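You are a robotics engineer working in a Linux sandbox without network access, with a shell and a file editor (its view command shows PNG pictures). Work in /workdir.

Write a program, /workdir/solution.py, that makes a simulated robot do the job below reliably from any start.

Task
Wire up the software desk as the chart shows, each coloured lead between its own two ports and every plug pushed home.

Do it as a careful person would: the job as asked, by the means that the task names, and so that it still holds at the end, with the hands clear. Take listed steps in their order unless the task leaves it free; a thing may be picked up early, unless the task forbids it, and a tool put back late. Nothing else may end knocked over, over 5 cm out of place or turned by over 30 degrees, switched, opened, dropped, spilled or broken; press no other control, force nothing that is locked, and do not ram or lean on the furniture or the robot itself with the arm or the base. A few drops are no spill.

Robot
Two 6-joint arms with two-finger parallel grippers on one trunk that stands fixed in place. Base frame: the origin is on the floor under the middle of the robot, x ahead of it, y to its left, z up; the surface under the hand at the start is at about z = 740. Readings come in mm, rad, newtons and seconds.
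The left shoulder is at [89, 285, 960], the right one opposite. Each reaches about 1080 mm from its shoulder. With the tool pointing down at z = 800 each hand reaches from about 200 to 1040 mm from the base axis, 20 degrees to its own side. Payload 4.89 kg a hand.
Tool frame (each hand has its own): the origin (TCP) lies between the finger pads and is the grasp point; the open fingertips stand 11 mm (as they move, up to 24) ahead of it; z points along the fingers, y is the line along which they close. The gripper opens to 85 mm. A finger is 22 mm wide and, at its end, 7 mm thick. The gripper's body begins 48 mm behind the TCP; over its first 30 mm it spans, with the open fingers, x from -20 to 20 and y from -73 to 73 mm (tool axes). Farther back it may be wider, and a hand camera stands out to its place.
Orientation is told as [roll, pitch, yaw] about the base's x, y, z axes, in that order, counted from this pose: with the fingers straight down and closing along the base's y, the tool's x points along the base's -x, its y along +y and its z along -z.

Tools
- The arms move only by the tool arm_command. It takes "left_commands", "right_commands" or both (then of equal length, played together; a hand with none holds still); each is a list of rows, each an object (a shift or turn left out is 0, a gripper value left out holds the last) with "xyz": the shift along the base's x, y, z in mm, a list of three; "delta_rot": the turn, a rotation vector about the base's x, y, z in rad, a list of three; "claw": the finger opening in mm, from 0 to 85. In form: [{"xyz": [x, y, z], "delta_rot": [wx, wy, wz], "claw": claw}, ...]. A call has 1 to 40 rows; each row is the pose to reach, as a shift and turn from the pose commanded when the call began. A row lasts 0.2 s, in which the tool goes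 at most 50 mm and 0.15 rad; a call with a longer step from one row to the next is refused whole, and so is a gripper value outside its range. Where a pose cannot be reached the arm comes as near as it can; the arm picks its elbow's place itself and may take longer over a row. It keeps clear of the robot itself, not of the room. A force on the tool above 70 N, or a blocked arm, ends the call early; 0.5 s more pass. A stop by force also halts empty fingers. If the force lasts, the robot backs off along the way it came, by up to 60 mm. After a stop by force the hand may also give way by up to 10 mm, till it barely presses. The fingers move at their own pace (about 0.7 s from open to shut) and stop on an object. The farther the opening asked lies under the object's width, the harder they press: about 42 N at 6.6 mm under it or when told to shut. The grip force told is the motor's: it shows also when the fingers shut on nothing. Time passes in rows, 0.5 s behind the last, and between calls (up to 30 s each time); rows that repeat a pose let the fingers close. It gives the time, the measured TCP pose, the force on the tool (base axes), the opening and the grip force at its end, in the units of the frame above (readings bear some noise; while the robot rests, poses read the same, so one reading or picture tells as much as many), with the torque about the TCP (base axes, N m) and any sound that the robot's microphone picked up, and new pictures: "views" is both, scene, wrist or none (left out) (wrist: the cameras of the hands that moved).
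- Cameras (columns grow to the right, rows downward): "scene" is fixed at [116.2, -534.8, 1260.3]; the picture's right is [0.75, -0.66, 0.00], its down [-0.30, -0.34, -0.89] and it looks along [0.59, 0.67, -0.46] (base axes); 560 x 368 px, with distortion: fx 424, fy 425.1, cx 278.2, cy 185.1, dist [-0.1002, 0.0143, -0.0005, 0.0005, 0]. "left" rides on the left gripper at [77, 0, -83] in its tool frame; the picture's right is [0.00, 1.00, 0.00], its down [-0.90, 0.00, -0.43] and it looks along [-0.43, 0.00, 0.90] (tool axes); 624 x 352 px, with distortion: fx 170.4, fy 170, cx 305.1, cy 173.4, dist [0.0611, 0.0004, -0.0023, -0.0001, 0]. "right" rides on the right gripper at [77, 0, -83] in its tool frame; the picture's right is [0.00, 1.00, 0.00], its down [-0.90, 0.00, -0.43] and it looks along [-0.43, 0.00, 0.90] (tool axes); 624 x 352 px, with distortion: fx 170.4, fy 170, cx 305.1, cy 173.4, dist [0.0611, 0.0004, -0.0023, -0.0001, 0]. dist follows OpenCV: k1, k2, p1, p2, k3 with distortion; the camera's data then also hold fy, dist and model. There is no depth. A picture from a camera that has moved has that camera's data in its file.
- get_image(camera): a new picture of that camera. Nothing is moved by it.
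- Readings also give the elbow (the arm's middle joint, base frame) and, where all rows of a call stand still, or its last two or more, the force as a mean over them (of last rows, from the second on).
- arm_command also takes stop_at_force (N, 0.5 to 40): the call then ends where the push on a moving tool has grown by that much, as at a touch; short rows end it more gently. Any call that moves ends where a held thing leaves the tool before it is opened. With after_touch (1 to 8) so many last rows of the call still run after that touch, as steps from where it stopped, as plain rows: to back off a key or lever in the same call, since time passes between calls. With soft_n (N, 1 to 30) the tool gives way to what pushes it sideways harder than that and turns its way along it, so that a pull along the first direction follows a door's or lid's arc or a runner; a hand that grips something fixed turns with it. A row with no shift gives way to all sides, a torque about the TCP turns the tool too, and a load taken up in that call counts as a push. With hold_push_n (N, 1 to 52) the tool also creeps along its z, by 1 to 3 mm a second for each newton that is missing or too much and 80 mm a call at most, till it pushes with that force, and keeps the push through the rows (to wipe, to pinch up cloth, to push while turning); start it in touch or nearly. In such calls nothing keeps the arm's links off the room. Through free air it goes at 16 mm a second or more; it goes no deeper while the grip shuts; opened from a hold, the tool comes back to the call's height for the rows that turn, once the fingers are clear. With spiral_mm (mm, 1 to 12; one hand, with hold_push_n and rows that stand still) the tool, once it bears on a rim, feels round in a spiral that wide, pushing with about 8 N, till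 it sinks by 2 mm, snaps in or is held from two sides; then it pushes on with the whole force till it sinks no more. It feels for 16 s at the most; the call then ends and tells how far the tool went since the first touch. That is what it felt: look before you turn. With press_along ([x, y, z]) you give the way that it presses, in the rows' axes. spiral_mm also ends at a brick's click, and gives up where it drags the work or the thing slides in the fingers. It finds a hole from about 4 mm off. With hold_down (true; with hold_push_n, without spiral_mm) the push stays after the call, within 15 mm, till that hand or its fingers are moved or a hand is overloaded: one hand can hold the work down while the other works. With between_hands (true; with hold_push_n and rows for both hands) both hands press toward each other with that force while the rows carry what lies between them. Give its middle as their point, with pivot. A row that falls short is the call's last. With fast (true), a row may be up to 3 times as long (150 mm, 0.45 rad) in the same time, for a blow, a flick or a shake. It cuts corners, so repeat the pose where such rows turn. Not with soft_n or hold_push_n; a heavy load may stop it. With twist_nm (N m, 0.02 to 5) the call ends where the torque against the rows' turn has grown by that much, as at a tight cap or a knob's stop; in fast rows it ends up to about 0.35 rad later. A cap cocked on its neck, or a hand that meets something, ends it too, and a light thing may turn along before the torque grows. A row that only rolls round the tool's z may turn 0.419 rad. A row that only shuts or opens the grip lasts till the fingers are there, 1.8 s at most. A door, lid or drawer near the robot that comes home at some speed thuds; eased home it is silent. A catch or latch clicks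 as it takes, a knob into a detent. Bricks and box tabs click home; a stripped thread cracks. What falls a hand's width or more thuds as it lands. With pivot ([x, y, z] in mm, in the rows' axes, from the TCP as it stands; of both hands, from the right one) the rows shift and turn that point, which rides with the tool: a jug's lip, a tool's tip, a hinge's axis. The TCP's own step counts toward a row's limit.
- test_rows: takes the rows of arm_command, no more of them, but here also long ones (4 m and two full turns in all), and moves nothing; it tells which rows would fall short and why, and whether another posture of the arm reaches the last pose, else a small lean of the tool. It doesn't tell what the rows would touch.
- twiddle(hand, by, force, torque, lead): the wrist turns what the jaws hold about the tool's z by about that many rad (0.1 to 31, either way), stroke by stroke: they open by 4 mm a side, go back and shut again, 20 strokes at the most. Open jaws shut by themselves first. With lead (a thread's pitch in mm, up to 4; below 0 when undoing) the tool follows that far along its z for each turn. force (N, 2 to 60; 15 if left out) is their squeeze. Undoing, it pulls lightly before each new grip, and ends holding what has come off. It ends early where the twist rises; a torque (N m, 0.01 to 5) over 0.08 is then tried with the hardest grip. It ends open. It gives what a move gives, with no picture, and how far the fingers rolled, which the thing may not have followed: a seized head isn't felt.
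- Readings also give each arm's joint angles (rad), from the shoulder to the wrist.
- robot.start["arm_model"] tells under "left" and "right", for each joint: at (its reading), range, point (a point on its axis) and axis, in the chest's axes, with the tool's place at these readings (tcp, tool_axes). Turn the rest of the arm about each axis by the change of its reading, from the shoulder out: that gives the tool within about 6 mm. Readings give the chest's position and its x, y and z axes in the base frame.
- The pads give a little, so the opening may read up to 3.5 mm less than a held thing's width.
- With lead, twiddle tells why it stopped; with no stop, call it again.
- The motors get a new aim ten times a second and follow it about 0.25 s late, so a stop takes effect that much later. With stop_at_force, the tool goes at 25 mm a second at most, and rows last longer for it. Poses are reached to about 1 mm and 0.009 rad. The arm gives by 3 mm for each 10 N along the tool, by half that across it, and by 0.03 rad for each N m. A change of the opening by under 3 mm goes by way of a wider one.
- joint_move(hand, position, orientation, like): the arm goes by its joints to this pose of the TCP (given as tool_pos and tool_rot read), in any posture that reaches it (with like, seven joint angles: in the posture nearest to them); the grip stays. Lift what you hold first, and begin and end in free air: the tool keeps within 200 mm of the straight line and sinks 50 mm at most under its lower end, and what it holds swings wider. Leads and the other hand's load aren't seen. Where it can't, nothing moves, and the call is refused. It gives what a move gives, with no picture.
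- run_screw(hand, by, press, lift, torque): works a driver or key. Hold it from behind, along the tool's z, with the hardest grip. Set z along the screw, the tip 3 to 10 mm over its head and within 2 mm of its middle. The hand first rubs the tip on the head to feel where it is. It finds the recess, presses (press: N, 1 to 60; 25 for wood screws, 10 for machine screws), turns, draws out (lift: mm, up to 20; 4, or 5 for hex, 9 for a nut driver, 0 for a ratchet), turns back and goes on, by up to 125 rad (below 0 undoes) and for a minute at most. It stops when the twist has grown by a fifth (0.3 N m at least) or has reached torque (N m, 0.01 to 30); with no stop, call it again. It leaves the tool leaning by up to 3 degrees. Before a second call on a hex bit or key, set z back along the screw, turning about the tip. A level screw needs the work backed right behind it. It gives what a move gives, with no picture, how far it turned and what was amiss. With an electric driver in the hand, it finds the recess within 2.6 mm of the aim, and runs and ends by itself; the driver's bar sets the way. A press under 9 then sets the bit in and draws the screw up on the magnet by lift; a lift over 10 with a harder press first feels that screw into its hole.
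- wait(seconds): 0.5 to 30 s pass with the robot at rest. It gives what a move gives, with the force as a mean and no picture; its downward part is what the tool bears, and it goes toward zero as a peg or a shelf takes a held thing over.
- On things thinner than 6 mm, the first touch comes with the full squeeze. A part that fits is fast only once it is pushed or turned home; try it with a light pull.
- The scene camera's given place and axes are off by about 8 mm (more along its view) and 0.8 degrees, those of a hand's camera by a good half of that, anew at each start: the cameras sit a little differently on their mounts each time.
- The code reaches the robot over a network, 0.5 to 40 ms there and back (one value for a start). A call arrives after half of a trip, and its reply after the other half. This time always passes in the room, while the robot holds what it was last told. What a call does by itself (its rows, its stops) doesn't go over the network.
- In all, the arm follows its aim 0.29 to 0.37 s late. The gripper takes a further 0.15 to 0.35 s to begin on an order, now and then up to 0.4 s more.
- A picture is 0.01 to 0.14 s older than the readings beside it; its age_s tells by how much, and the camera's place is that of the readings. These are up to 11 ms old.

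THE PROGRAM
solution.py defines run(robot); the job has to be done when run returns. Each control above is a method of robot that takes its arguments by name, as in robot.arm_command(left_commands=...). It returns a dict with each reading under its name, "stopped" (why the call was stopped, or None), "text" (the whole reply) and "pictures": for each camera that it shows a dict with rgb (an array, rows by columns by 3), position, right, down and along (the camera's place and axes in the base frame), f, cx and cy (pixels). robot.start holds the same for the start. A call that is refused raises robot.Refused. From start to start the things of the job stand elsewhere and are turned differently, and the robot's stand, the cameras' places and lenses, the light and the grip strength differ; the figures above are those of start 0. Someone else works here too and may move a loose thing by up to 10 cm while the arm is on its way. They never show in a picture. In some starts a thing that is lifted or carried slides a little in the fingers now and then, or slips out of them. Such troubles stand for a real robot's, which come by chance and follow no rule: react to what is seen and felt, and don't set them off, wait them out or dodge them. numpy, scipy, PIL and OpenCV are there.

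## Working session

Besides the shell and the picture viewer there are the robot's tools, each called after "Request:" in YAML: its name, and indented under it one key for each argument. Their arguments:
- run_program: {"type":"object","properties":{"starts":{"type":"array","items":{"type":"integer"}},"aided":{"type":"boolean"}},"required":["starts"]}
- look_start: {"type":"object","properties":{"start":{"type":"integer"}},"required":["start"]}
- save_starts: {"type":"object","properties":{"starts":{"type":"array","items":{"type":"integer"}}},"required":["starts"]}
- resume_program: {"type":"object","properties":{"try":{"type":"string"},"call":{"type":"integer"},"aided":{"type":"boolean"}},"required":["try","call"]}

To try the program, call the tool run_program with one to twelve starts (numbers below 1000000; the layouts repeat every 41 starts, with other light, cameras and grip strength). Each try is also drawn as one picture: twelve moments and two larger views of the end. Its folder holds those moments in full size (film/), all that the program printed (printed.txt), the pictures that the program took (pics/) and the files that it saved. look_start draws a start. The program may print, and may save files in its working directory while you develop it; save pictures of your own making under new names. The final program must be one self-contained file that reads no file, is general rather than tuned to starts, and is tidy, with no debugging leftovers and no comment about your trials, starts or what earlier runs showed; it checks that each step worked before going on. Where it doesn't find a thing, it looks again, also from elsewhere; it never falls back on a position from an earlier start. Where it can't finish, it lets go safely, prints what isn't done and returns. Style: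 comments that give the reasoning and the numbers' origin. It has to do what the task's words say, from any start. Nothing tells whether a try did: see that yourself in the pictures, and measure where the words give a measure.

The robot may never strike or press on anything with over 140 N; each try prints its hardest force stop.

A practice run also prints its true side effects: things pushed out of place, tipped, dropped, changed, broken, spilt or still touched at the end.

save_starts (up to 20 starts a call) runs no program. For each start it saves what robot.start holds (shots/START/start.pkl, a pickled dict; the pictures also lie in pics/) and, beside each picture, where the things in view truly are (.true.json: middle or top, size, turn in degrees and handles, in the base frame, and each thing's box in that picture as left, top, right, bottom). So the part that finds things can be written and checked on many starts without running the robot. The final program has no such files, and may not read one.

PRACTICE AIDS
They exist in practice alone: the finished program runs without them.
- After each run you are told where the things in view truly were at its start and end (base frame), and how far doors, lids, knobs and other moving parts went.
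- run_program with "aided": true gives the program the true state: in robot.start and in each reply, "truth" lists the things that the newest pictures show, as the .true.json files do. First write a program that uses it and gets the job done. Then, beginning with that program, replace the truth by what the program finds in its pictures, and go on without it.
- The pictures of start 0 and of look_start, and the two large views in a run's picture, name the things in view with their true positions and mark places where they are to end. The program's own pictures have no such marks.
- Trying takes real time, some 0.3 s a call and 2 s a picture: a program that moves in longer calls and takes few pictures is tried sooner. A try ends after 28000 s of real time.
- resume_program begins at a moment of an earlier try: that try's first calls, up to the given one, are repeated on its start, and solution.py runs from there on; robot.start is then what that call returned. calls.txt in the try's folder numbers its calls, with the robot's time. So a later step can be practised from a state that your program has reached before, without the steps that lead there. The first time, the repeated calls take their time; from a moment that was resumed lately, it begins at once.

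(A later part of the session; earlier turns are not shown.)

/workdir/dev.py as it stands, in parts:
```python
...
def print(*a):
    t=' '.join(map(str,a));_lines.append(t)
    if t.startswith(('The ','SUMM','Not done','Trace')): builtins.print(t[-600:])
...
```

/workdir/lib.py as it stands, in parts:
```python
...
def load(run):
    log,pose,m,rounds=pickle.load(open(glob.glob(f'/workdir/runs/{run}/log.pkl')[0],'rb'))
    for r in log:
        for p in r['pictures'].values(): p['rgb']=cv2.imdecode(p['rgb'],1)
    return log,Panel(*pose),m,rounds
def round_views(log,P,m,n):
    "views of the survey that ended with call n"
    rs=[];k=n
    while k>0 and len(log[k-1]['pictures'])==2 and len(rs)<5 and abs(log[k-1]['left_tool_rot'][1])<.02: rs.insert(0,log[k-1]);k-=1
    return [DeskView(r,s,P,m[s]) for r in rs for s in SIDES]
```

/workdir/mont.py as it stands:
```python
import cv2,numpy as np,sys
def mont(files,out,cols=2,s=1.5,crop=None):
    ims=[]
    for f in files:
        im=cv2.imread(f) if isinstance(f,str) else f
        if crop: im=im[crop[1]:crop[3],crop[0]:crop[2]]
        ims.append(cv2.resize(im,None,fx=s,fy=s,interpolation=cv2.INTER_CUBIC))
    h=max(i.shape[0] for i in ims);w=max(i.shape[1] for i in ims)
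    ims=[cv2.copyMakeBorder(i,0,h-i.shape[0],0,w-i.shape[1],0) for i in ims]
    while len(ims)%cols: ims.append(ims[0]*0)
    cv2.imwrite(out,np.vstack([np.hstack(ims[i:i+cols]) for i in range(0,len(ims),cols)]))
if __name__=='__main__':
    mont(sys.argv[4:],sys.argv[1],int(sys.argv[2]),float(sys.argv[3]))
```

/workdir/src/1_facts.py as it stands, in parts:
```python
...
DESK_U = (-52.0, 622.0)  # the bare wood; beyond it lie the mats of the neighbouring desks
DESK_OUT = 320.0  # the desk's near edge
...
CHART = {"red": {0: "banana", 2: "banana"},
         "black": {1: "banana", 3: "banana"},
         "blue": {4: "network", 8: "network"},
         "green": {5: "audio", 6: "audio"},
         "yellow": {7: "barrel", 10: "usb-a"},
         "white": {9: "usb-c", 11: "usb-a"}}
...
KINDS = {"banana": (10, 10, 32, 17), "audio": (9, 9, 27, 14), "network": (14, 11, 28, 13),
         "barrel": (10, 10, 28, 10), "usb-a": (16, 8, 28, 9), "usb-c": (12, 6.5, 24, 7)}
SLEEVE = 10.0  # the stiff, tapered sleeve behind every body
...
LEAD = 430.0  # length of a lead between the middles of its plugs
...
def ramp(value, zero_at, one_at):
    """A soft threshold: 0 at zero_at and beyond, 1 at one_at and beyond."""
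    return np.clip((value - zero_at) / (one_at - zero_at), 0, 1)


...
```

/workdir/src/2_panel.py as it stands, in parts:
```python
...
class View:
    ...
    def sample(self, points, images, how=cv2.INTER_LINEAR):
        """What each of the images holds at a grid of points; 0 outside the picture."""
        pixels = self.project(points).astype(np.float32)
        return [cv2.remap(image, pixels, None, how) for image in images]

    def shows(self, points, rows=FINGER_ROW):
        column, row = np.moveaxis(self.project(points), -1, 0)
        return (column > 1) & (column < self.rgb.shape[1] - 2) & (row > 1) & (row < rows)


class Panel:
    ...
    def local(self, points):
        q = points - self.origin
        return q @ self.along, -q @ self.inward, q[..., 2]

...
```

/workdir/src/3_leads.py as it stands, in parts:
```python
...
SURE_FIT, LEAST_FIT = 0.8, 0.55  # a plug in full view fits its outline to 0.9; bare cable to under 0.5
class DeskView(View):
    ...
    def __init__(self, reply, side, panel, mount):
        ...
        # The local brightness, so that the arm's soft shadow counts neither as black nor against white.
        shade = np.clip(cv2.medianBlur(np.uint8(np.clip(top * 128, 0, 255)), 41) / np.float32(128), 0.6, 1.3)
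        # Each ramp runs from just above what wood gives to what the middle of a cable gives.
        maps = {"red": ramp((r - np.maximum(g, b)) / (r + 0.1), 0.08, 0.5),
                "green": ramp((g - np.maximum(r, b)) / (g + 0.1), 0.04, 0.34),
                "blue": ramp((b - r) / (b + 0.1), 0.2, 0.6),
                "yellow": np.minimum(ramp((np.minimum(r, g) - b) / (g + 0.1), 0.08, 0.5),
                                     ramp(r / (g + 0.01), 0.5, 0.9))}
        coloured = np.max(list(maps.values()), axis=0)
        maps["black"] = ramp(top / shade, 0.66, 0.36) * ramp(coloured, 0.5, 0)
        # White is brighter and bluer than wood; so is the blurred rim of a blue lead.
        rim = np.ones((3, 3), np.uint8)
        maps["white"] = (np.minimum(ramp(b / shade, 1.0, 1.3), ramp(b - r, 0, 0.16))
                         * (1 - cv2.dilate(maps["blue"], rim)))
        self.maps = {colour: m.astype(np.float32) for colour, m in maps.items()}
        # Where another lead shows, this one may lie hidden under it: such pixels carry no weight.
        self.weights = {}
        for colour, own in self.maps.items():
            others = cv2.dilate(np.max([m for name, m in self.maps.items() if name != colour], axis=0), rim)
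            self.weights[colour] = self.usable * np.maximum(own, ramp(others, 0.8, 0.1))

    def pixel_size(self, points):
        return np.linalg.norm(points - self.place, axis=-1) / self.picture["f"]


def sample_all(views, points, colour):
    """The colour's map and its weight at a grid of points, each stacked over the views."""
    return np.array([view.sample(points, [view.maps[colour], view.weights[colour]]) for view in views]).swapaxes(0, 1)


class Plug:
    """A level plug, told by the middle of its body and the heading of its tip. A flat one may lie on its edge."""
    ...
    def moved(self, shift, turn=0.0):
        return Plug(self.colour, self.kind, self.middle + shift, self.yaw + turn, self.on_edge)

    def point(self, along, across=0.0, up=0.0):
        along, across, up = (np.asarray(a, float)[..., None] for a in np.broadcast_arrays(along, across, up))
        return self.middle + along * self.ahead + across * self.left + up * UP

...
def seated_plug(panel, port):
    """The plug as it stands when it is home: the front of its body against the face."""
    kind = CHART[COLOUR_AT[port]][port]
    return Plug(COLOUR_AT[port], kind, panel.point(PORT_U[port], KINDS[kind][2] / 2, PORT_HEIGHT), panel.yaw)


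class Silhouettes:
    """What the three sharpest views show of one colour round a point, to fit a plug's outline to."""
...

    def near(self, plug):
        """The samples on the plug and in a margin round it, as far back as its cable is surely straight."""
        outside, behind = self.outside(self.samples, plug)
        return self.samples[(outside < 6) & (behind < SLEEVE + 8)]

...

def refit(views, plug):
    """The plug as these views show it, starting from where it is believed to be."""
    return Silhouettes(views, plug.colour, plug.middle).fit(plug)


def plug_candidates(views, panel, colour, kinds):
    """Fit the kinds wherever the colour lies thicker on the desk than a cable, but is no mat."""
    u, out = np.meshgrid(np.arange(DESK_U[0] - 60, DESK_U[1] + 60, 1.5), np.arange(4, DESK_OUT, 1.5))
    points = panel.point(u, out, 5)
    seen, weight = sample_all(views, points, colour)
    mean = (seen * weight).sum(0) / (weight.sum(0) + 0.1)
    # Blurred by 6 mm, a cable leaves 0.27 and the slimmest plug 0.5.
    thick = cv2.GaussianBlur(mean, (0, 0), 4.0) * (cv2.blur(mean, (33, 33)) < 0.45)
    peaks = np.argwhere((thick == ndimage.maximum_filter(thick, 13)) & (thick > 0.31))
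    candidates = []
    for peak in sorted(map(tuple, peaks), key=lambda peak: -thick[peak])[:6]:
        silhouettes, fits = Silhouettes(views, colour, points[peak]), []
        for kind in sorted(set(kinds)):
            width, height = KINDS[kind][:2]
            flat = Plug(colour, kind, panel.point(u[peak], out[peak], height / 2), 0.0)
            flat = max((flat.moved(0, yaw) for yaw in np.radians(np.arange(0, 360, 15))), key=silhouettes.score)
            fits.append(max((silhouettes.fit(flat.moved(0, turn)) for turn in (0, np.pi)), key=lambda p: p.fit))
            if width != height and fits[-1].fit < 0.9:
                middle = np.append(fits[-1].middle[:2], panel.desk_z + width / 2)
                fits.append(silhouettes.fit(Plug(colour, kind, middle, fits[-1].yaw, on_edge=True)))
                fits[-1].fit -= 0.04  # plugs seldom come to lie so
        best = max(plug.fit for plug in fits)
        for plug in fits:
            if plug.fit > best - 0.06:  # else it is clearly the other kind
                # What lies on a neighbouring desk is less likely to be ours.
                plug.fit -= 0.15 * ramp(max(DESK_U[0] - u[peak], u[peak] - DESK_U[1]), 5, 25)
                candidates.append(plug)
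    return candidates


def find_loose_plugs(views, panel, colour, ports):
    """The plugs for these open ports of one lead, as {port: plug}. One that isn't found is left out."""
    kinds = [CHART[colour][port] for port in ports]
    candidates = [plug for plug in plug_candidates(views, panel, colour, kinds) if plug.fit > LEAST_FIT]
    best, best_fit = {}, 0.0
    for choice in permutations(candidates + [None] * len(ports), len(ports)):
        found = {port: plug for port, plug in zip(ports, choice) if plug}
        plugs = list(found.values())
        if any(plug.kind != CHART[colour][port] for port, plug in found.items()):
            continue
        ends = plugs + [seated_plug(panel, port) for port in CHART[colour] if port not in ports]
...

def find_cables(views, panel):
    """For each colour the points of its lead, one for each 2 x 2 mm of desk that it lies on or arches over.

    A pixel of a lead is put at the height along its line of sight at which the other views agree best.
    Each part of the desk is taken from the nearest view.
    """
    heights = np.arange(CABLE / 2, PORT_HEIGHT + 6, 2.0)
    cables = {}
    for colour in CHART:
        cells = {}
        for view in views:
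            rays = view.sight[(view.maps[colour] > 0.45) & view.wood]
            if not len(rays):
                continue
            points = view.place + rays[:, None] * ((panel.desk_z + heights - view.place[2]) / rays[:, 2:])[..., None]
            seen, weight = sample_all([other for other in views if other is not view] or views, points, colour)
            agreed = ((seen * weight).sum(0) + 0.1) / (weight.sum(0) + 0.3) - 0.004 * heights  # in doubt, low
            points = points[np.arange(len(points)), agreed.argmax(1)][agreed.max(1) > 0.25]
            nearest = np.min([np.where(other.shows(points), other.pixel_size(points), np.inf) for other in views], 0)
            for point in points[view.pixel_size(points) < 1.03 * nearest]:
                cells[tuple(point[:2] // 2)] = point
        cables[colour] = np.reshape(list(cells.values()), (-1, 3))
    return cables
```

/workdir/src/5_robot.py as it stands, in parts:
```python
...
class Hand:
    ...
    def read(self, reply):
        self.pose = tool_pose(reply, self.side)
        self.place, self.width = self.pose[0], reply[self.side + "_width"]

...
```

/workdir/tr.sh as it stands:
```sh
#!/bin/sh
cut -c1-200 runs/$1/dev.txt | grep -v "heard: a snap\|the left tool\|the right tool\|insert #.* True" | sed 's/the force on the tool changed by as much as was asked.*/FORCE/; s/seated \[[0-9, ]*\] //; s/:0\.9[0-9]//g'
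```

View /workdir/v/a.png

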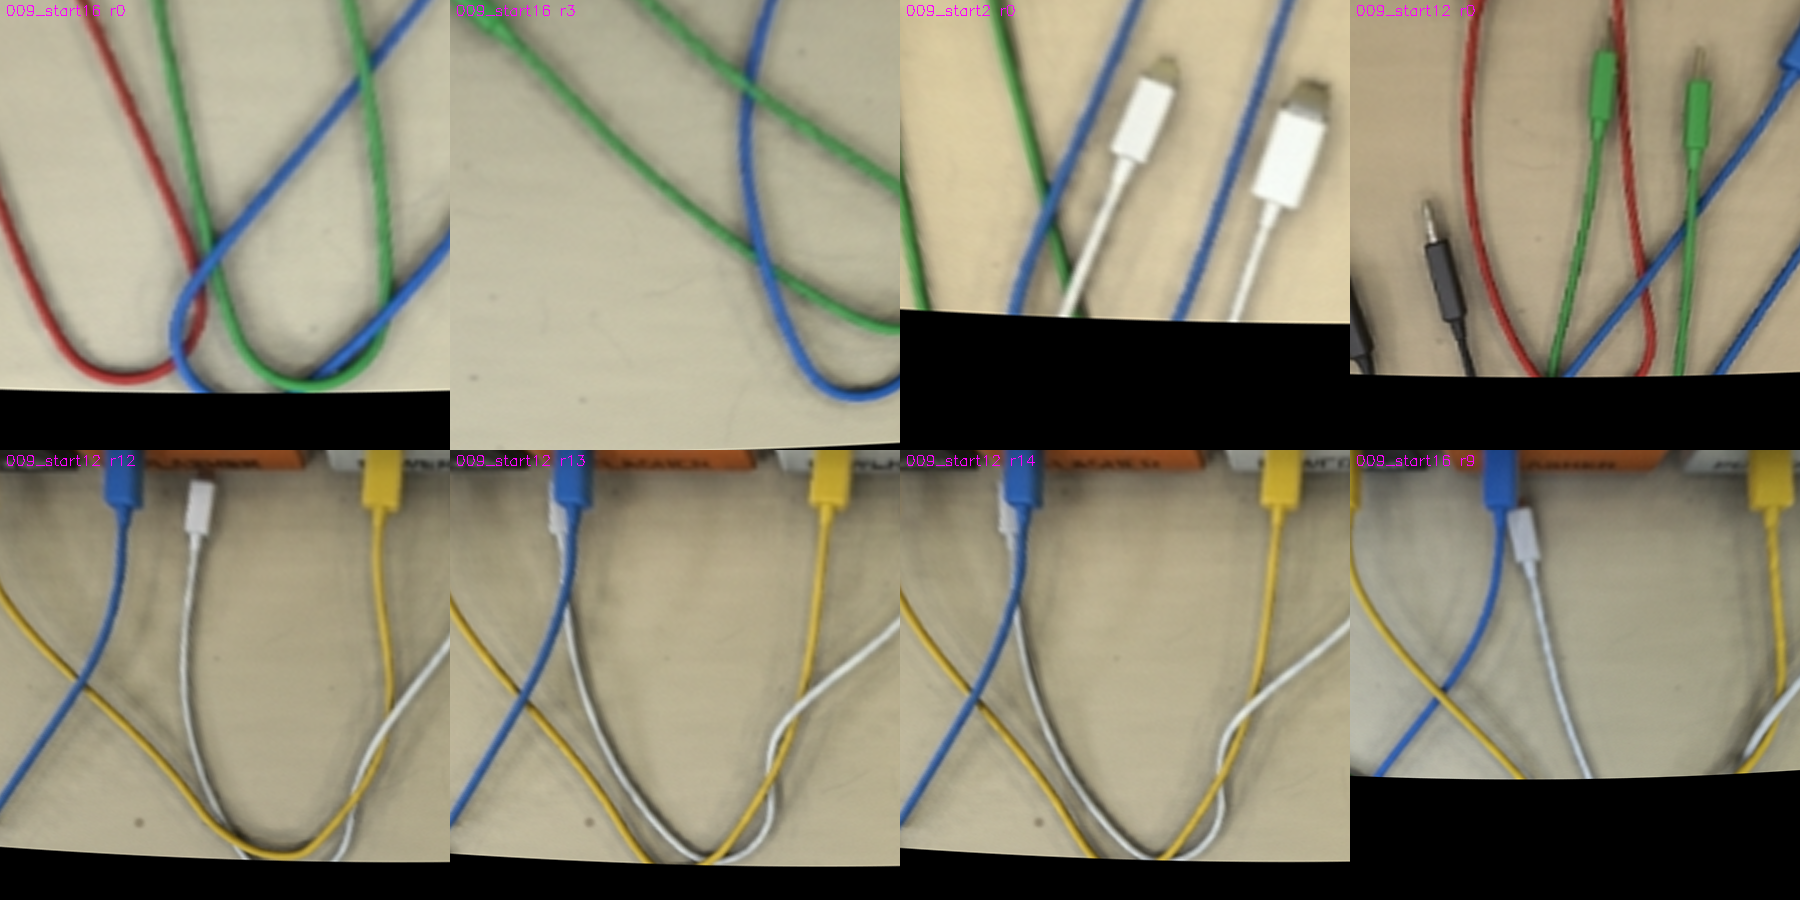

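```bash
cd /workdir && cat > calls.py <<'E'
exec(open('lib.py').read())
log,P,m,rounds=load(sys.argv[1]);side=sys.argv[2]
for n in eval(sys.argv[3]):
    r=log[n-1];a=r['args'];rows=a.get(side+'_commands',[])
    print(n,'t%d'%r['clock'],np.round(P.local(np.array(r[side+'_tool_pos'])),1),np.round(np.degrees(r[side+'_tool_rot'])),'w',r[side+'_width'],'g',r[side+'_grasp_force'],'F',r[side+'_wrist_force'],len(rows),'rows',{k:v for k,v in a.items() if 'commands' not in k},[x['claw'] for x in rows if 'claw' in x],(r['stopped'] or '')[:50], re.findall('heard:.*',r['text']))
E
python calls.py 009_start12 right "range(210,235)"; python calls.py 009_start2 right "range(128,138)"; ./tr.sh 009_start3 | tail -42
```

```text
210 t623 [429.2 100.8 155.4] [ 0. -0.  1.] w 13.6 g 0.3 F [-0.4, 0.0, -0.2] 8 rows {} [14.0]  []
211 t625 [429.  100.9  73.2] [ 0. -0.  1.] w 13.6 g 0.0 F [0.1, 0.1, 0.3] 6 rows {'views': 'wrist'} []  []
212 t627 [429.1 100.5  38.7] [-0.  0.  1.] w 13.6 g 0.0 F [0.8, 0.2, -0.6] 9 rows {'stop_at_force': 5.0} []  []
213 t630 [429.2  99.4  24.4] [-0.  0.  1.] w 13.6 g 0.0 F [-0.6, -0.4, 0.4] 7 rows {'stop_at_force': 5.0} []  []
214 t631 [429.1  99.4  24.4] [-0.  0.  1.] w 2.9 g 44.0 F [0.5, 0.6, -0.3] 3 rows {} [0.0]  []
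215 t636 [461.2 171.7  25.4] [ 0. -0.  9.] w 2.9 g 43.7 F [0.5, 0.4, -0.5] 6 rows {'stop_at_force': 5.0} []  []
216 t638 [461.2 171.6  25.4] [ 0. -0.  9.] w 20.2 g 0.1 F [-0.6, 0.3, 0.7] 3 rows {} [20.0]  []
217 t639 [461.4 173.   69.7] [ 0. -0.  9.] w 20.2 g 0.0 F [1.8, 0.4, -0.9] 4 rows {} []  []
218 t641 [460.7 168.9 152. ] [-0. -1.  8.] w 20.2 g 2.3 F [16.2, 7.5, -11.3] 4 rows {} []  []
219 t643 [370.8  76.4 173. ] [0. 1. 0.] w 20.1 g 0.1 F [-0.4, 0.8, 0.5] 6 rows {'views': 'wrist'} []  []
220 t645 [541.4  35.3 171.5] [0. 0. 0.] w 20.1 g 0.1 F [-0.1, 0.3, -0.4] 6 rows {'views': 'wrist'} []  []
221 t650 [409.5 121.9 156.5] [-0.  0. 22.] w 13.9 g 0.0 F [-0.5, -0.2, 0.2] 8 rows {} [14.0]  []
222 t652 [409.2 123.   74.6] [-0.  0. 22.] w 13.9 g 0.1 F [-0.2, -0.6, 0.6] 6 rows {'views': 'wrist'} []  []
223 t655 [409.3 122.5  39.2] [-0.  0. 22.] w 13.9 g 0.1 F [0.1, -0.1, 0.1] 9 rows {'stop_at_force': 5.0} []  []
224 t657 [409.8 122.9  27.8] [-0.  0. 22.] w 13.9 g 0.1 F [0.6, 0.3, 1.2] 7 rows {'stop_at_force': 5.0} [] stopped in row 7 (right hand): the force on the to []
225 t658 [409.8 122.9  27.9] [-0.  0. 22.] w 21.7 g 0.0 F [-0.5, 0.1, 0.2] 3 rows {} [21.9]  []
226 t660 [409.7 123.1  72.9] [-0.  0. 22.] w 21.7 g 0.1 F [0.7, 0.2, -0.4] 4 rows {} []  []
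227 t661 [409.1 122.5 155.8] [-0.  0. 22.] w 21.7 g 0.0 F [0.6, 0.3, -0.4] 4 rows {} []  []
228 t663 [369.7  73.3 172.4] [-0.  0.  0.] w 21.7 g 0.0 F [0.1, 0.6, 0.0] 6 rows {'views': 'wrist'} []  []
229 t665 [539.   33.5 172.1] [0. 0. 0.] w 21.7 g 0.0 F [-0.4, -1.4, -0.3] 6 rows {'views': 'wrist'} []  []
230 t670 [397.9  70.1 155.3] [ 0. -0.  5.] w 14.0 g 0.0 F [0.4, 0.0, -0.7] 8 rows {} [14.0]  []
231 t672 [397.2  70.7  74.1] [-0.  0.  5.] w 14.0 g 0.0 F [0.8, -0.1, 0.3] 6 rows {'views': 'wrist'} []  []
232 t675 [397.3  70.6  37.6] [-0.  0.  5.] w 14.0 g 0.1 F [0.1, -0.7, 1.3] 9 rows {'stop_at_force': 5.0} []  []
233 t677 [396.1  70.1  28. ] [ 0. -0.  5.] w 14.0 g 0.1 F [0.2, -0.3, 2.1] 7 rows {'stop_at_force': 5.0} [] stopped in row 7 (right hand): the force on the to []
234 t679 [395.9  70.1  27.6] [ 0. -0.  5.] w 22.2 g 0.0 F [0.8, 1.1, 2.0] 3 rows {} [22.0]  []
128 t407 [341.1 106.9 154.7] [  0.   0. -24.] w 13.8 g 0.0 F [-0.5, 0.7, 0.2] 8 rows {} [14.0]  []
129 t408 [342.6 106.1  74. ] [  0.  -0. -24.] w 13.8 g 0.2 F [0.4, 0.6, -0.5] 6 rows {'views': 'wrist'} []  []
130 t411 [342.6 105.9  39.4] [  0.  -0. -24.] w 13.8 g 0.0 F [-0.3, 0.6, -0.1] 9 rows {'stop_at_force': 5.0} []  []
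131 t412 [341.2 106.5  38.6] [ -1.   0. -24.] w 13.8 g 0.0 F [-1.0, -0.2, 0.7] 2 rows {'stop_at_force': 5.0} []  []
132 t414 [341.  106.2  24.7] [ -0.   0. -24.] w 13.8 g 0.0 F [-0.3, -0.4, 0.2] 7 rows {'stop_at_force': 5.0} []  []
133 t416 [340.9 106.2  24.7] [ -0.   0. -24.] w 3.0 g 40.1 F [0.4, 0.1, 0.6] 3 rows {} [0.0]  []
134 t421 [265.  177.9  28.1] [ -0.  -0. -37.] w 3.0 g 39.9 F [-0.1, -0.7, 1.9] 6 rows {'stop_at_force': 5.0} [] stopped in row 6 (right hand): the force on the to []
135 t423 [265.1 178.   27.6] [ -0.  -0. -37.] w 21.6 g 0.1 F [0.5, -1.1, 1.3] 3 rows {} [22.0]  []
136 t424 [264.6 178.   72.3] [ -0.  -0. -37.] w 21.8 g 0.0 F [-0.6, 0.6, -0.6] 4 rows {} []  []
137 t426 [264.5 178.6 155.3] [ -0.  -0. -37.] w 21.8 g 0.1 F [0.0, -0.2, 0.1] 4 rows {} []  []
  connect 1 black left (4,76,5) yaw 32 | gap 0.5 sweep None back 19.5 tilt 10 sw 0 open 20 cost 0.5
    take #78 True off [-0.1 -0.2 -0.3] w 10.2 F [-0.6, 0.6, 0.1]
#88 t=258 loose 0:0.88 2 4 7 10 9:0.71 11
  connect 7 yellow right (510,83,4) yaw -29 | gap 0.5 sweep None back 19.5 tilt 15 sw 0 open 20 cost 1.0
    take #94 True off [ 0.6  0.6 -0.2] w 9.9 F [-0.2, -0.3, 1.2]
#107 t=317 loose 0:0.83 2 4 10 11
  connect 10 yellow right (547,101,4) yaw -47 | gap 0.5 sweep None back 16.5 tilt 10 sw 0 open 26 cost 1.1
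    take #112 True off [-0.4  0.3  0.4] w 15.9 F [0.1, -0.9, -0.7]
#122 t=360 loose 0:0.87 2 4 9:0.61 11
  connect 4 blue left (290,106,5) yaw 32 | gap 0.5 sweep [-6. 10.] back 16.5 tilt 21 sw 0 open 24 cost 7.0
The blue plug for tester SERVICE: the hand did not get over it.
#128 t=379 loose 0:0.88 2 4 9:0.58 11
  connect 0 red left (145,132,5) yaw 2 | gap 0.5 sweep [ 6. 16.] back 19.5 tilt 10 sw 0 open 20 cost 7.1
    take #139 True off [-0.4  0.  -0.2] w 9.7 F [-0.3, 0.2, 0.1]
#154 t=453 loose 2 4 11:0.89
  connect 2 red left (198,117,5) yaw -51 | gap 0.5 sweep None back 19.5 tilt 10 sw 0 open 20 cost 0.5
     #159 stopped in row 7 (left hand): FORCE
    take #160 True off [ 0.3  1.1 -0.3] w 9.9 F [0.4, 0.0, 0.7]
#171 t=505 loose 4 9:0.59 11
  connect 4 blue left (290,106,5) yaw 32 | gap 0.5 sweep [-6. 10.] back 16.5 tilt 21 sw 0 open 24 cost 7.0
    take #179 True off [ 0.1 -0.8  0.7] w 13.9 F [-0.2, 0.7, 0.0]
#193 t=569 loose 11:0.85
  connect 11 white right (474,163,5) yaw -16 | gap 0.5 sweep [8. 9.] back 16.5 tilt 10 sw 0 open 26 cost 7.4
    take #205 True off [0.3 0.2 1. ] w 16.1 F [0.4, 0.3, 1.3]
#217 t=626 loose 9:0.86
  connect 9 white right (353,117,9) yaw 40 | gap 4.4 sweep None back 16.5 tilt 10 sw 0 open 22 cost 5.2
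    take #224 True off [ 0.6 -0.2  0. ] w 2.4 F [-1.7, -1.6, 5.8]
The white plug for flasher POWER: the fingers closed on 2.4 mm.
#229 t=651 loose 9:0.67
  connect 9 white right (349,111,8) yaw 42 | gap 0.5 sweep None back 19.5 tilt 21 sw 0 open 22 cost 3.1
    take #234 True off [ 1.8 -0.4  0.2] w 12.0 F [0.8, -0.1, -0.3]
     #236 stopped in row 11 (right hand): FORCE
The white plug for flasher POWER: its lead caught on the way.
#243 t=692 loose 9:0.87
    take #250 True off [ 0.7  0.9 -0.3] w 1.8 F [0.2, -0.5, -0.2]
  TOW (408,142,24) (455,235,24) None
#256 t=722 loose 9:0.87
  connect 9 white right (387,163,4) yaw 43 | gap 0.5 sweep None back 16.5 tilt 10 sw 0 open 22 cost 2.0
    take #262 True off [0.4 0.2 0.5] w 12.0 F [0.4, 0.8, 0.5]
#272 t=772 loose 
All twelve plugs are home.
SUMMARY seated 12 tries {4: 1, 9: 2} tows {9: 1} pops 0 clock 776 real 918 cpu 142
```

```bash
cd /workdir && python calls.py 009_start3 left "range(122,127)"; python calls.py 009_start3 right "range(122,125)"; python - <<'E'
exec(open('lib.py').read())
log,P,m,rounds=load('009_start3');print(log[122]['text'][:900])
for run,i,c,kinds in (('009_start16',9,'white',['usb-c']),('009_start16',9,'green',['audio']),('009_start2',12,'green',['audio']),('009_start2',11,'green',['audio']),('009_start3',8,'white',['usb-c','usb-a']),('009_start12',11,'white',['usb-c','usb-a'])):
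    log,P,m,rounds=load(run);vs=round_views(log,P,m,rounds[i][0])
    print(run,i,c,len(vs),[(np.round(P.local(p.middle)).astype(int).tolist(),p.kind,round(np.degrees(p.yaw)),round(p.fit,2)) for p in plug_candidates(vs,P,c,kinds)])
E
```

```text
122 t360 [212.3  74.1 174.5] [ 0.  0. -0.] w 17.4 g 0.0 F [0.0, 0.9, -0.6] 6 rows {'views': 'wrist'} []  []
123 t369 [306.4 129.4 154.1] [ -0. -21.  32.] w 23.4 g 0.0 F [-0.1, 0.0, -0.6] 7 rows {} [24.0]  []
124 t371 [306.3 129.3 154. ] [ -0. -21.  33.] w 31.5 g 0.1 F [0.0, -0.4, 0.4] 3 rows {} [31.4]  []
125 t373 [315.  143.1 196.1] [ -0. -21.  33.] w 31.5 g 0.1 F [0.9, 0.9, -0.2] 5 rows {} []  []
126 t374 [314.7 143.1 196.1] [-0. -0. 32.] w 31.5 g 0.1 F [0.1, 0.2, 0.3] 5 rows {} []  []
122 t360 [541.3  29.  172. ] [0. 0. 0.] w 23.7 g 0.1 F [-0.5, -0.7, -0.5] 6 rows {'views': 'wrist'} []  []
123 t369 [625.6 180.5 248.6] [-0.  0.  0.] w 23.7 g 0.0 F [0.4, 0.3, -0.1] 7 rows {} []  []
124 t371 [625.2 180.1 248.5] [-0.  0.  0.] w 23.7 g 0.0 F [0.9, 0.8, -0.4] 0 rows {} []  []
clock: 369.7
left_tool_pos: [750.4, -18.9, 894.2]
left_tool_rot: [-0.002, -0.365, 0.562]
left_wrist_force: [-0.1, 0.0, -0.6]
left_ft_torque: [0.0, 0.0, 0.01]
left_width: 23.4
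left_grasp_force: 0.0
left_joint angles: [0.494, 0.824, 0.0, 1.133, 2.143, 1.887, 1.026]
left_elbow: [330.4, 267.2, 1250.4]
right_tool_pos: [699.5, -338.1, 988.7]
right_tool_rot: [-0.002, 0.002, 0.0]
right_wrist_force: [0.4, 0.3, -0.1]
right_ft_torque: [-0.02, 0.0, 0.02]
right_width: 23.7
right_grasp_force: 0.0
right_joint angles: [-0.082, 0.384, 0.0, 1.506, 1.888, 1.573, -0.08]
right_elbow: [217.7, -425.2, 1354.7]
left joints allow a turn about the tool's z of: [4.014, -1.92]
right joints allow a turn about the tool's z of: [3.142, -2.967]
chest position: [-0.1, -0.1, 960.1]
chest axes: [[1.0, -0.0001, 0.0], [0.0001, 1.0, -0.0001], [0.0, 0.0001, 1.0]]
009_start16 9 white 10 [([-77, 16, 2], 'usb-c', -16, np.float64(0.31)), ([-77, 134, 2], 'usb-c', -26, np.float64(0.12)), ([-75, 164, 3], 'usb-c', -90, np.float64(0.18)), ([-71, 272, 6], 'usb-c', 16, np.float64(0.22)), ([-73, 223, 4], 'usb-c', 168, np.float64(0.11)), ([-77, 97, 4], 'usb-c', 90, np.float64(0.14))]
009_start16 9 green 10 [([190, 63, 6], 'audio', 31, np.float64(0.33))]
009_start2 12 green 10 [([233, 141, 4], 'audio', 96, np.float64(0.45)), ([428, 144, 7], 'audio', 18, np.float64(0.39))]
009_start2 11 green 4 [([234, 136, 5], 'audio', 100, np.float64(0.24)), ([309, 134, 6], 'audio', 97, np.float64(0.5)), ([405, 126, 7], 'audio', -84, np.float64(0.71)), ([365, 131, 7], 'audio', 99, np.float64(0.62))]
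009_start3 8 white 4 [([-77, 20, 3], 'usb-a', -1, np.float64(0.51)), ([-76, 103, 3], 'usb-a', 178, np.float64(0.38)), ([474, 162, 5], 'usb-a', -21, np.float64(0.9)), ([-77, 63, 3], 'usb-a', -6, np.float64(0.4)), ([-75, 161, 3], 'usb-a', -169, np.float64(0.43)), ([436, 151, 5], 'usb-c', -20, np.float64(0.58)), ([437, 151, 5], 'usb-c', -22, np.float64(0.52))]
009_start12 11 white 10 [([-77, 133, 3], 'usb-a', -2, np.float64(0.34)), ([451, 107, 10], 'usb-a', -20, np.float64(0.81)), ([-75, 173, 4], 'usb-a', -172, np.float64(0.37)), ([-78, 21, 1], 'usb-a', 180, np.float64(0.45)), ([-68, 273, 9], 'usb-a', 4, np.float64(0.39)), ([-73, 212, 5], 'usb-a', -3, np.float64(0.36))]
```

```bash
cd /workdir && cp -r src old/src_009 && python - <<'E'
p='src/3_leads.py';s=open(p).read()
a=s.index("    def near(self, plug):");b=s.index("def refit(views, plug):")
s=s[:a]+'''    def near(self, plug, beside=None):
        """The samples on the plug and in a margin round it, as far back as its cable is surely straight.

        The margin is widest ahead, where a lead must end: that tells a plug from two cables side by side.
        What the plug beside explains carries no weight.
        """
        outside, behind = self.outside(self.samples, plug)
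        samples = self.samples[(outside < np.where(behind < -plug.length, 14, 6)) & (behind < SLEEVE + 8)]
        if beside:
            samples[:, 7] *= 1 - self.drawn(samples, beside)
        return samples

    def drawn(self, samples, plug):
        return ramp(self.outside(samples, plug)[0] / samples[:, 8], 1, -1)

    def score(self, plug, beside=None):
        """Nearly 1 for a perfect match; what is hidden or out of view is no evidence and costs a little."""
        samples = self.near(plug, beside)
        drawn, seen, weight = self.drawn(samples, plug), samples[:, 6], samples[:, 7]
        area, shown = np.sum(drawn ** 2) + 1, np.sum(weight * drawn ** 2)
        doubt = 0.03 * area
        return 1 - (np.sum(weight * (drawn - seen) ** 2) + doubt) / (shown + doubt) - 0.15 * (1 - shown / area)

    def fit(self, start, beside=None):
        """The best plug near the plug start. Its height is held lightly, as one view cannot tell it."""
        plug = start
        for _ in range(2):
            samples = self.near(plug, beside)

            def misses(change):
                trial = plug.moved(change[:3], change[3])
                return np.append(samples[:, 7] * (self.drawn(samples, trial) - samples[:, 6]),
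                                 0.7 * (trial.middle[2] - start.middle[2]))

            change = least_squares(misses, np.zeros(4), x_scale=[1, 1, 1, 0.1], max_nfev=12, xtol=1e-3, ftol=1e-3).x
            plug = plug.moved(change[:3], change[3])
        plug.fit = self.score(plug, beside)
        return plug

    def fit_pair(self, one, other):
        """Two plugs that touch make one blob: set them side by side on it and fit each beside the other."""
        tries = []
        for yaw, side in product((one.yaw, one.yaw + np.pi), (1, -1)):
            a, b = (plug.moved(way * side * plug.width / 2 * one.left, yaw - plug.yaw)
                    for plug, way in ((one, 1), (other, -1)))
            for _ in range(2):
                a = self.fit(a, b)
                b = self.fit(b, a)
            tries.append([a, b])
        return max(tries, key=lambda pair: min(plug.fit for plug in pair))


'''+s[b:]
a=s.index("def plug_candidates(");b=s.index("def find_cables(")
s=s[:a]+'''def plug_candidates(views, panel, colour, kinds):
    """Fit the kinds wherever the colour lies thicker on the desk than a cable, but is no mat."""
    u, out = np.meshgrid(np.arange(DESK_U[0] - 60, DESK_U[1] + 60, 1.5), np.arange(4, DESK_OUT, 1.5))
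    points = panel.point(u, out, 5)
    foreign = ramp(np.maximum(DESK_U[0] - u, u - DESK_U[1]), 5, 20)  # on a neighbouring desk: less likely ours
    seen, weight = sample_all(views, points, colour)
    mean = (seen * weight).sum(0) / (weight.sum(0) + 0.1)
    # Blurred by 6 mm, a cable leaves 0.27 and the slimmest plug 0.5.
    thick = cv2.GaussianBlur(mean, (0, 0), 4.0) * (cv2.blur(mean, (33, 33)) < 0.45)
    peaks = np.argwhere((thick == ndimage.maximum_filter(thick, 13)) & (thick > 0.31))
    candidates = []
    for peak in sorted(map(tuple, peaks), key=lambda peak: foreign[peak] - thick[peak])[:7]:
        silhouettes, lying, fits = Silhouettes(views, colour, points[peak]), {}, []
        for kind in sorted(set(kinds)):
            width, height = KINDS[kind][:2]
            flat = Plug(colour, kind, panel.point(u[peak], out[peak], height / 2), 0.0)
            lying[kind] = max((flat.moved(0, yaw) for yaw in np.radians(np.arange(0, 360, 15))), key=silhouettes.score)
            fits.append(max((silhouettes.fit(lying[kind].moved(0, turn)) for turn in (0, np.pi)), key=lambda p: p.fit))
            if width != height and fits[-1].fit < 0.9:
                middle = np.append(fits[-1].middle[:2], panel.desk_z + width / 2)
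                fits.append(silhouettes.fit(Plug(colour, kind, middle, fits[-1].yaw, on_edge=True)))
                fits[-1].fit -= 0.04  # plugs seldom come to lie so
        best = max(plug.fit for plug in fits)
        fits = [plug for plug in fits if plug.fit > best - 0.06]  # the rest is clearly the wrong kind
        if len(kinds) == 2 and best < LEAST_FIT + 0.1 and thick[peak] > 0.55 and not foreign[peak]:
            fits += silhouettes.fit_pair(lying[kinds[0]], lying[kinds[1]])
        for plug in fits:
            plug.fit -= 0.2 * foreign[peak]
        candidates += fits
    return candidates


def one_lead(a, b):
    """Whether two plugs can be the ends of one lead: not in the same place, nor farther apart than it is long."""
    along, across, up = a.local(b.middle)
    same = abs(along) < a.length / 2 and abs(across) < (a.width + b.width) / 2 - 2.5 and abs(up) < 15
    return not same and np.hypot(along, across) < LEAD


def find_loose_plugs(views, panel, colour, ports):
    """The likeliest plugs for these open ports of one lead, as {port: plug}. One with no trace is left out."""
    kinds = [CHART[colour][port] for port in ports]
    candidates = [plug for plug in plug_candidates(views, panel, colour, kinds) if plug.fit > 0.1]
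    best, best_fit = {}, 0.0
    for choice in permutations(candidates + [None] * len(ports), len(ports)):
        found = {port: plug for port, plug in zip(ports, choice) if plug}
        plugs = list(found.values())
        ends = plugs + [seated_plug(panel, port) for port in CHART[colour] if port not in ports]
        if any(plug.kind != CHART[colour][port] for port, plug in found.items()) or (len(ends) == 2 and not one_lead(*ends)):
            continue
        # Of two like plugs the left one goes to the left port, so that the lead isn't crossed.
        if len(plugs) == 2 and kinds[0] == kinds[1] and (plugs[1].middle - plugs[0].middle) @ panel.along < 0:
            continue
        fit = sum(plug.fit ** 2 for plug in plugs)  # squared, so that a mere trace doesn't outweigh the right kind
        if fit > best_fit:
            best, best_fit = found, fit
    return best


'''+s[b:]
open(p,'w').write(s)
E
cat > t8.py <<'E'
exec(open('lib.py').read())
for run,sel in eval(sys.argv[1]):
    log,P,m,rounds=load(run)
    for i in sel:
        if i>=len(rounds): break
        t=time.time();n,seated=rounds[i][:2];vs=round_views(log,P,m,n);o=[]
        for c in CHART:
            ports=[k for k in CHART[c] if k not in seated]
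            if ports:
                f=find_loose_plugs(vs,P,c,ports)
                o+=['%d:%s'%(k,'--' if k not in f else '%d'%(100*f[k].fit)+'E'*f[k].on_edge+('(%d,%d,%d|%d)'%(*P.local(f[k].middle),np.degrees(f[k].yaw)) if f[k].fit<.85 else '')) for k in ports]
        print(run[-3:],i,len(vs),' '.join(o),'%.1fs'%(time.time()-t))
E
python t8.py "[('009_start16',[0,4,7,9]),('009_start2',[0,1,8,9,11,12]),('009_start3',[0,6,8,12,13,14]),('009_start12',[0,1,10,11,13]),('009_start0',[0,18])]"
```

```text
t16 0 4 0:94 2:94 1:90 3:87 4:92 8:92 5:93 6:93 7:94 10:94 9:90 11:89 7.3s
t16 4 10 1:79(-22,83,3|-19) 3:75(19,97,3|-18) 5:85 6:86 7:91 10:88 9:91 11:89 8.1s
t16 7 10 5:84(186,69,4|48) 6:86 10:87 9:93 11:89 6.1s
t16 9 10 5:85 6:87 9:84(423,31,4|12) 3.7s
rt2 0 4 0:94 2:94 1:80(5,156,5|24) 3:80(45,138,5|24) 4:92 8:92 5:93 6:94 7:86 10:94 9:87 11:83(340,179,5|-19) 5.8s
rt2 1 4 2:94 1:57(7,157,5|25) 3:80(46,138,5|23) 4:92 8:92 5:94 6:94 7:85 10:94 9:87 11:83(340,179,6|-19) 6.4s
rt2 8 10 8:92 5:82(201,101,4|34) 6:85 9:81(249,141,4|43) 6.2s
rt2 9 4 8:92 5:86 6:90 9:80(263,162,4|77) 3.3s
rt2 11 4 5:83(233,130,5|87) 6:83(233,139,5|88) 2.1s
rt2 12 10 5:73(232,138,4|89) 6:49(234,145,3|103) 2.5s
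rt3 0 4 0:93 2:93 1:93 3:92 4:94 8:93 5:92 6:93 7:91 10:94 9:89 11:89 6.8s
rt3 6 10 0:82(145,132,4|1) 2:92 4:90 10:94 9:63(435,151,5|-19) 11:89 9.1s
rt3 8 4 0:87 2:93 4:90 9:57(436,150,4|-20) 11:90 6.8s
rt3 12 4 9:85 1.9s
rt3 13 4 9:66(348,111,7|42) 2.4s
rt3 14 4 9:87 1.9s
t12 0 4 0:94 2:94 1:61(140,204,3|17) 3:55(179,190,3|11) 4:93 8:93 5:92 6:93 7:93 10:94 9:89 11:89 7.8s
t12 1 10 2:93 1:55(141,207,2|17) 3:56(152,177,2|23) 4:93 8:91 5:90 6:88 7:94 10:89 9:87 11:82(480,151,6|-16) 12.8s
t12 10 4 5:93 6:87 9:78(453,105,10|-16) 11:61(442,127,5|-37) 7.7s
t12 11 10 5:93 6:88 9:65(450,112,11|153) 11:58(437,137,6|163) 9.8s
t12 13 4 5:94 6:85 9:86 2.6s
rt0 0 4 0:94 2:94 1:90 3:90 4:93 8:93 5:94 6:94 7:94 10:94 9:91 11:91 9.4s
rt0 18 4 11:78(422,23,5|26) 2.3s
```

```bash
cd /workdir && sed -i 's/fit = sum(plug.fit \*\* 2 for plug in plugs)  # squared, so that a mere trace doesn.t outweigh the right kind/fit = sum(plug.fit ** 4 for plug in plugs)  # so that one sure plug outweighs two doubtful ones/' src/3_leads.py && cat > z3.py <<'E'
exec(open('lib.py').read())
# z3.py "[(run,round,colour,u,out,half),...]": 3 sharpest views + colour map
ims=[];cache={}
for run,i,c,u,o,H in eval(sys.argv[1]):
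    if run not in cache: cache[run]=load(run)
    log,P,m,rounds=cache[run];vs=round_views(log,P,m,rounds[i][0])
    vs=sorted(vs,key=lambda v:v.pixel_size(P.point(u,o,0))+9*(not v.shows(P.point(u,o,0))))[:3]
    s=240/2/H;U,O=np.meshgrid(np.arange(240)/s+u-H,np.arange(240)/s+o-H)
    for v in vs:
        im,a,w=v.sample(P.point(U,O,4),[v.rgb,v.maps[c],v.weights[c]],cv2.INTER_CUBIC)
        ims+=[im[:,:,::-1].copy(),np.uint8(np.clip(np.dstack([a,a,np.maximum(a,.5*(1-w))]),0,1)*255)]
mont(ims,'v/a.png',6,1)
E
python z3.py "[('009_start12',0,'black',160,195,50),('009_start12',1,'black',160,195,50),('009_start2',1,'black',20,150,50),('009_start3',8,'white',445,150,50)]"
```

```text
(no output)
```

View /workdir/v/a.png

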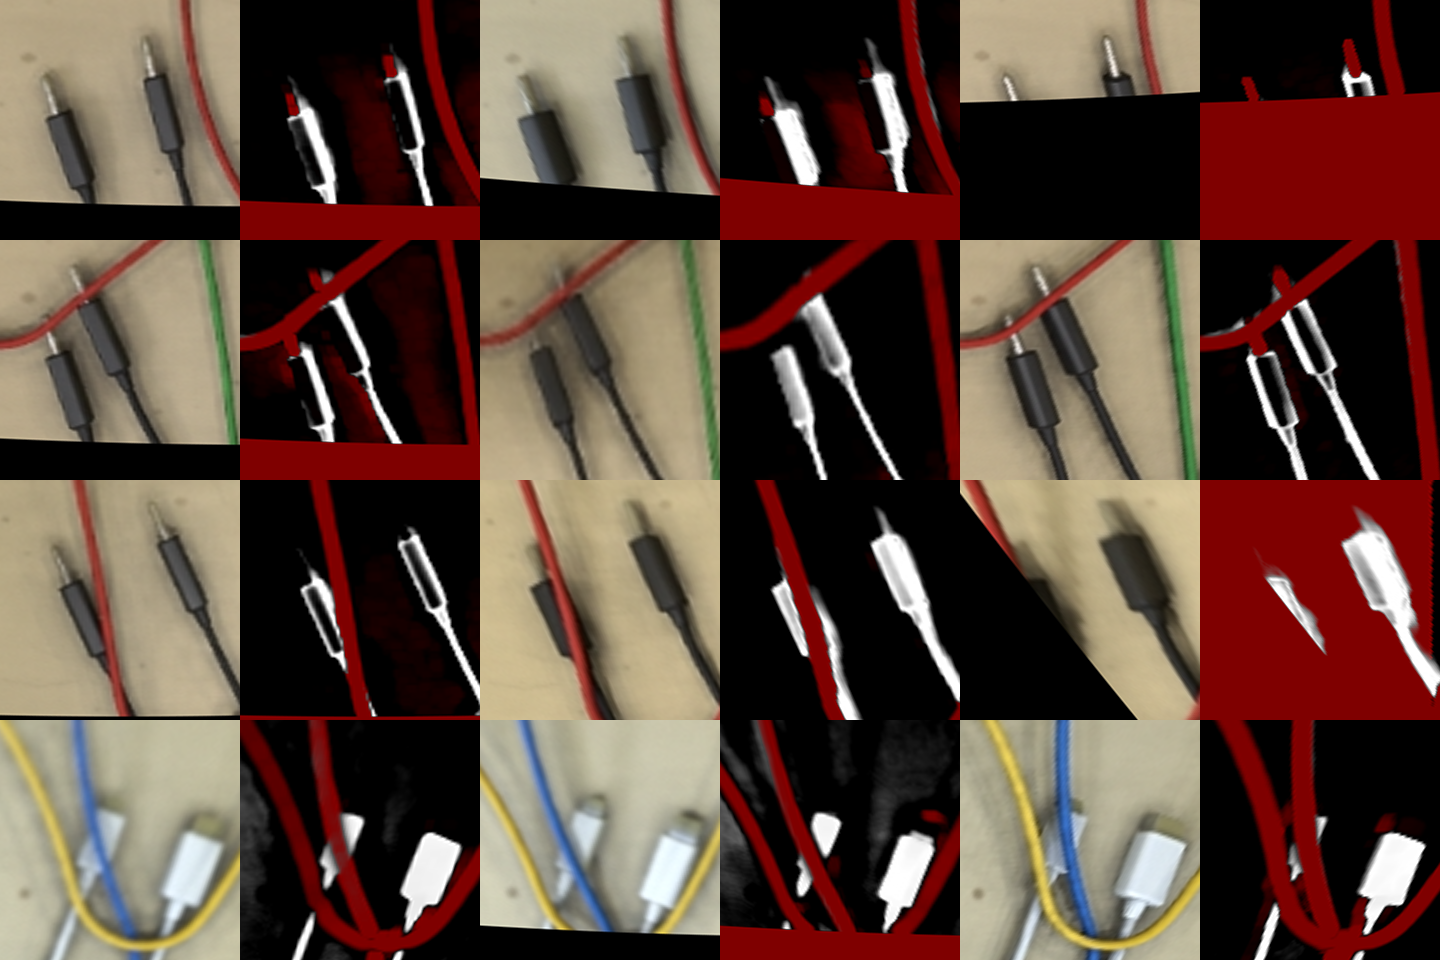

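```bash
cd /workdir && python - <<'E'
p='src/3_leads.py';s=open(p).read()
a=s.index("        coloured = np.max(list(maps.values()), axis=0)");b=s.index("        self.maps = {colour")
s=s[:a]+'''        # Against wood any grey is bluish (0.25 on the blue map), as is the gloss on a black plug. So blue
        # counts less toward brightness, and only strong colours rule out black or white.
        coloured = np.max(list(maps.values()), axis=0)
        maps["black"] = ramp(np.max([r, g, 0.7 * b], axis=0) / shade, 0.66, 0.4) * ramp(coloured, 0.65, 0.3)
        # White is brighter and bluer than wood; so is the blurred rim of a blue lead.
        rim = np.ones((3, 3), np.uint8)
        maps["white"] = (np.minimum(ramp(b / shade, 1.0, 1.3), ramp(b - r, 0, 0.16))
                         * ramp(cv2.dilate(maps["blue"], rim), 0.8, 0.25))
'''+s[b:]
open(p,'w').write(s)
E
python t8.py "[('009_start16',[0,4,9]),('009_start2',[0,1,8]),('009_start3',[0,6,8,13]),('009_start12',[0,1,10,11]),('009_start0',[0,18]),('009_start4',[0,1,5])]"; python z3.py "[('009_start12',0,'black',160,195,50),('009_start2',1,'black',20,150,50),('009_start2',8,'black',220,100,100),('009_start3',8,'white',445,150,50)]"
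```

```text
t16 0 4 0:93 2:93 1:92 3:92 4:92 8:92 5:93 6:93 7:94 10:94 9:90 11:89 10.4s
t16 4 10 1:88 3:87 5:85 6:86 7:91 10:88 9:91 11:89 11.9s
t16 9 10 5:85 6:87 9:85 5.2s
rt2 0 4 0:93 2:94 1:88 3:87 4:92 8:93 5:93 6:93 7:85 10:94 9:87 11:85 7.3s
rt2 1 4 2:94 1:74(6,156,4|26) 3:89 4:92 8:93 5:93 6:94 7:85 10:94 9:87 11:85 7.0s
rt2 8 10 8:93 5:82(201,101,4|34) 6:85 9:84(249,141,4|43) 7.8s
rt3 0 4 0:93 2:92 1:92 3:93 4:94 8:93 5:92 6:93 7:91 10:94 9:89 11:89 5.8s
rt3 6 10 0:82(145,132,4|1) 2:92 4:90 10:94 9:64(435,151,5|-19) 11:89 8.9s
rt3 8 4 0:87 2:93 4:90 9:60(436,150,4|-19) 11:90 6.6s
rt3 13 4 9:67(349,111,7|43) 2.0s
t12 0 4 0:94 2:94 1:74(139,204,3|18) 3:73(178,190,3|12) 4:93 8:93 5:92 6:93 7:93 10:94 9:89 11:89 7.9s
t12 1 10 2:93 1:65(140,206,3|18) 3:73(153,181,3|24) 4:93 8:91 5:90 6:88 7:94 10:89 9:87 11:82(480,151,6|-16) 11.0s
t12 10 4 5:93 6:87 9:70(452,106,10|-17) 11:59(443,126,5|-37) 8.8s
t12 11 10 5:93 6:88 9:-- 11:77(451,106,9|-20) 7.4s
rt0 0 4 0:94 2:94 1:91 3:92 4:93 8:93 5:94 6:94 7:94 10:94 9:91 11:91 9.0s
rt0 18 4 11:79(422,23,5|26) 2.1s
rt4 0 4 0:92 2:93 1:90 3:89 4:93 8:93 5:94 6:94 7:93 10:94 9:87 11:90 6.5s
rt4 1 4 0:86 1:90 3:82(43,148,4|-10) 4:93 8:93 5:94 6:94 7:94 10:87 9:88 11:90 6.4s
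rt4 5 4 0:86 1:91 4:92 7:93 10:94 9:88 11:81(468,162,5|6) 6.7s
```

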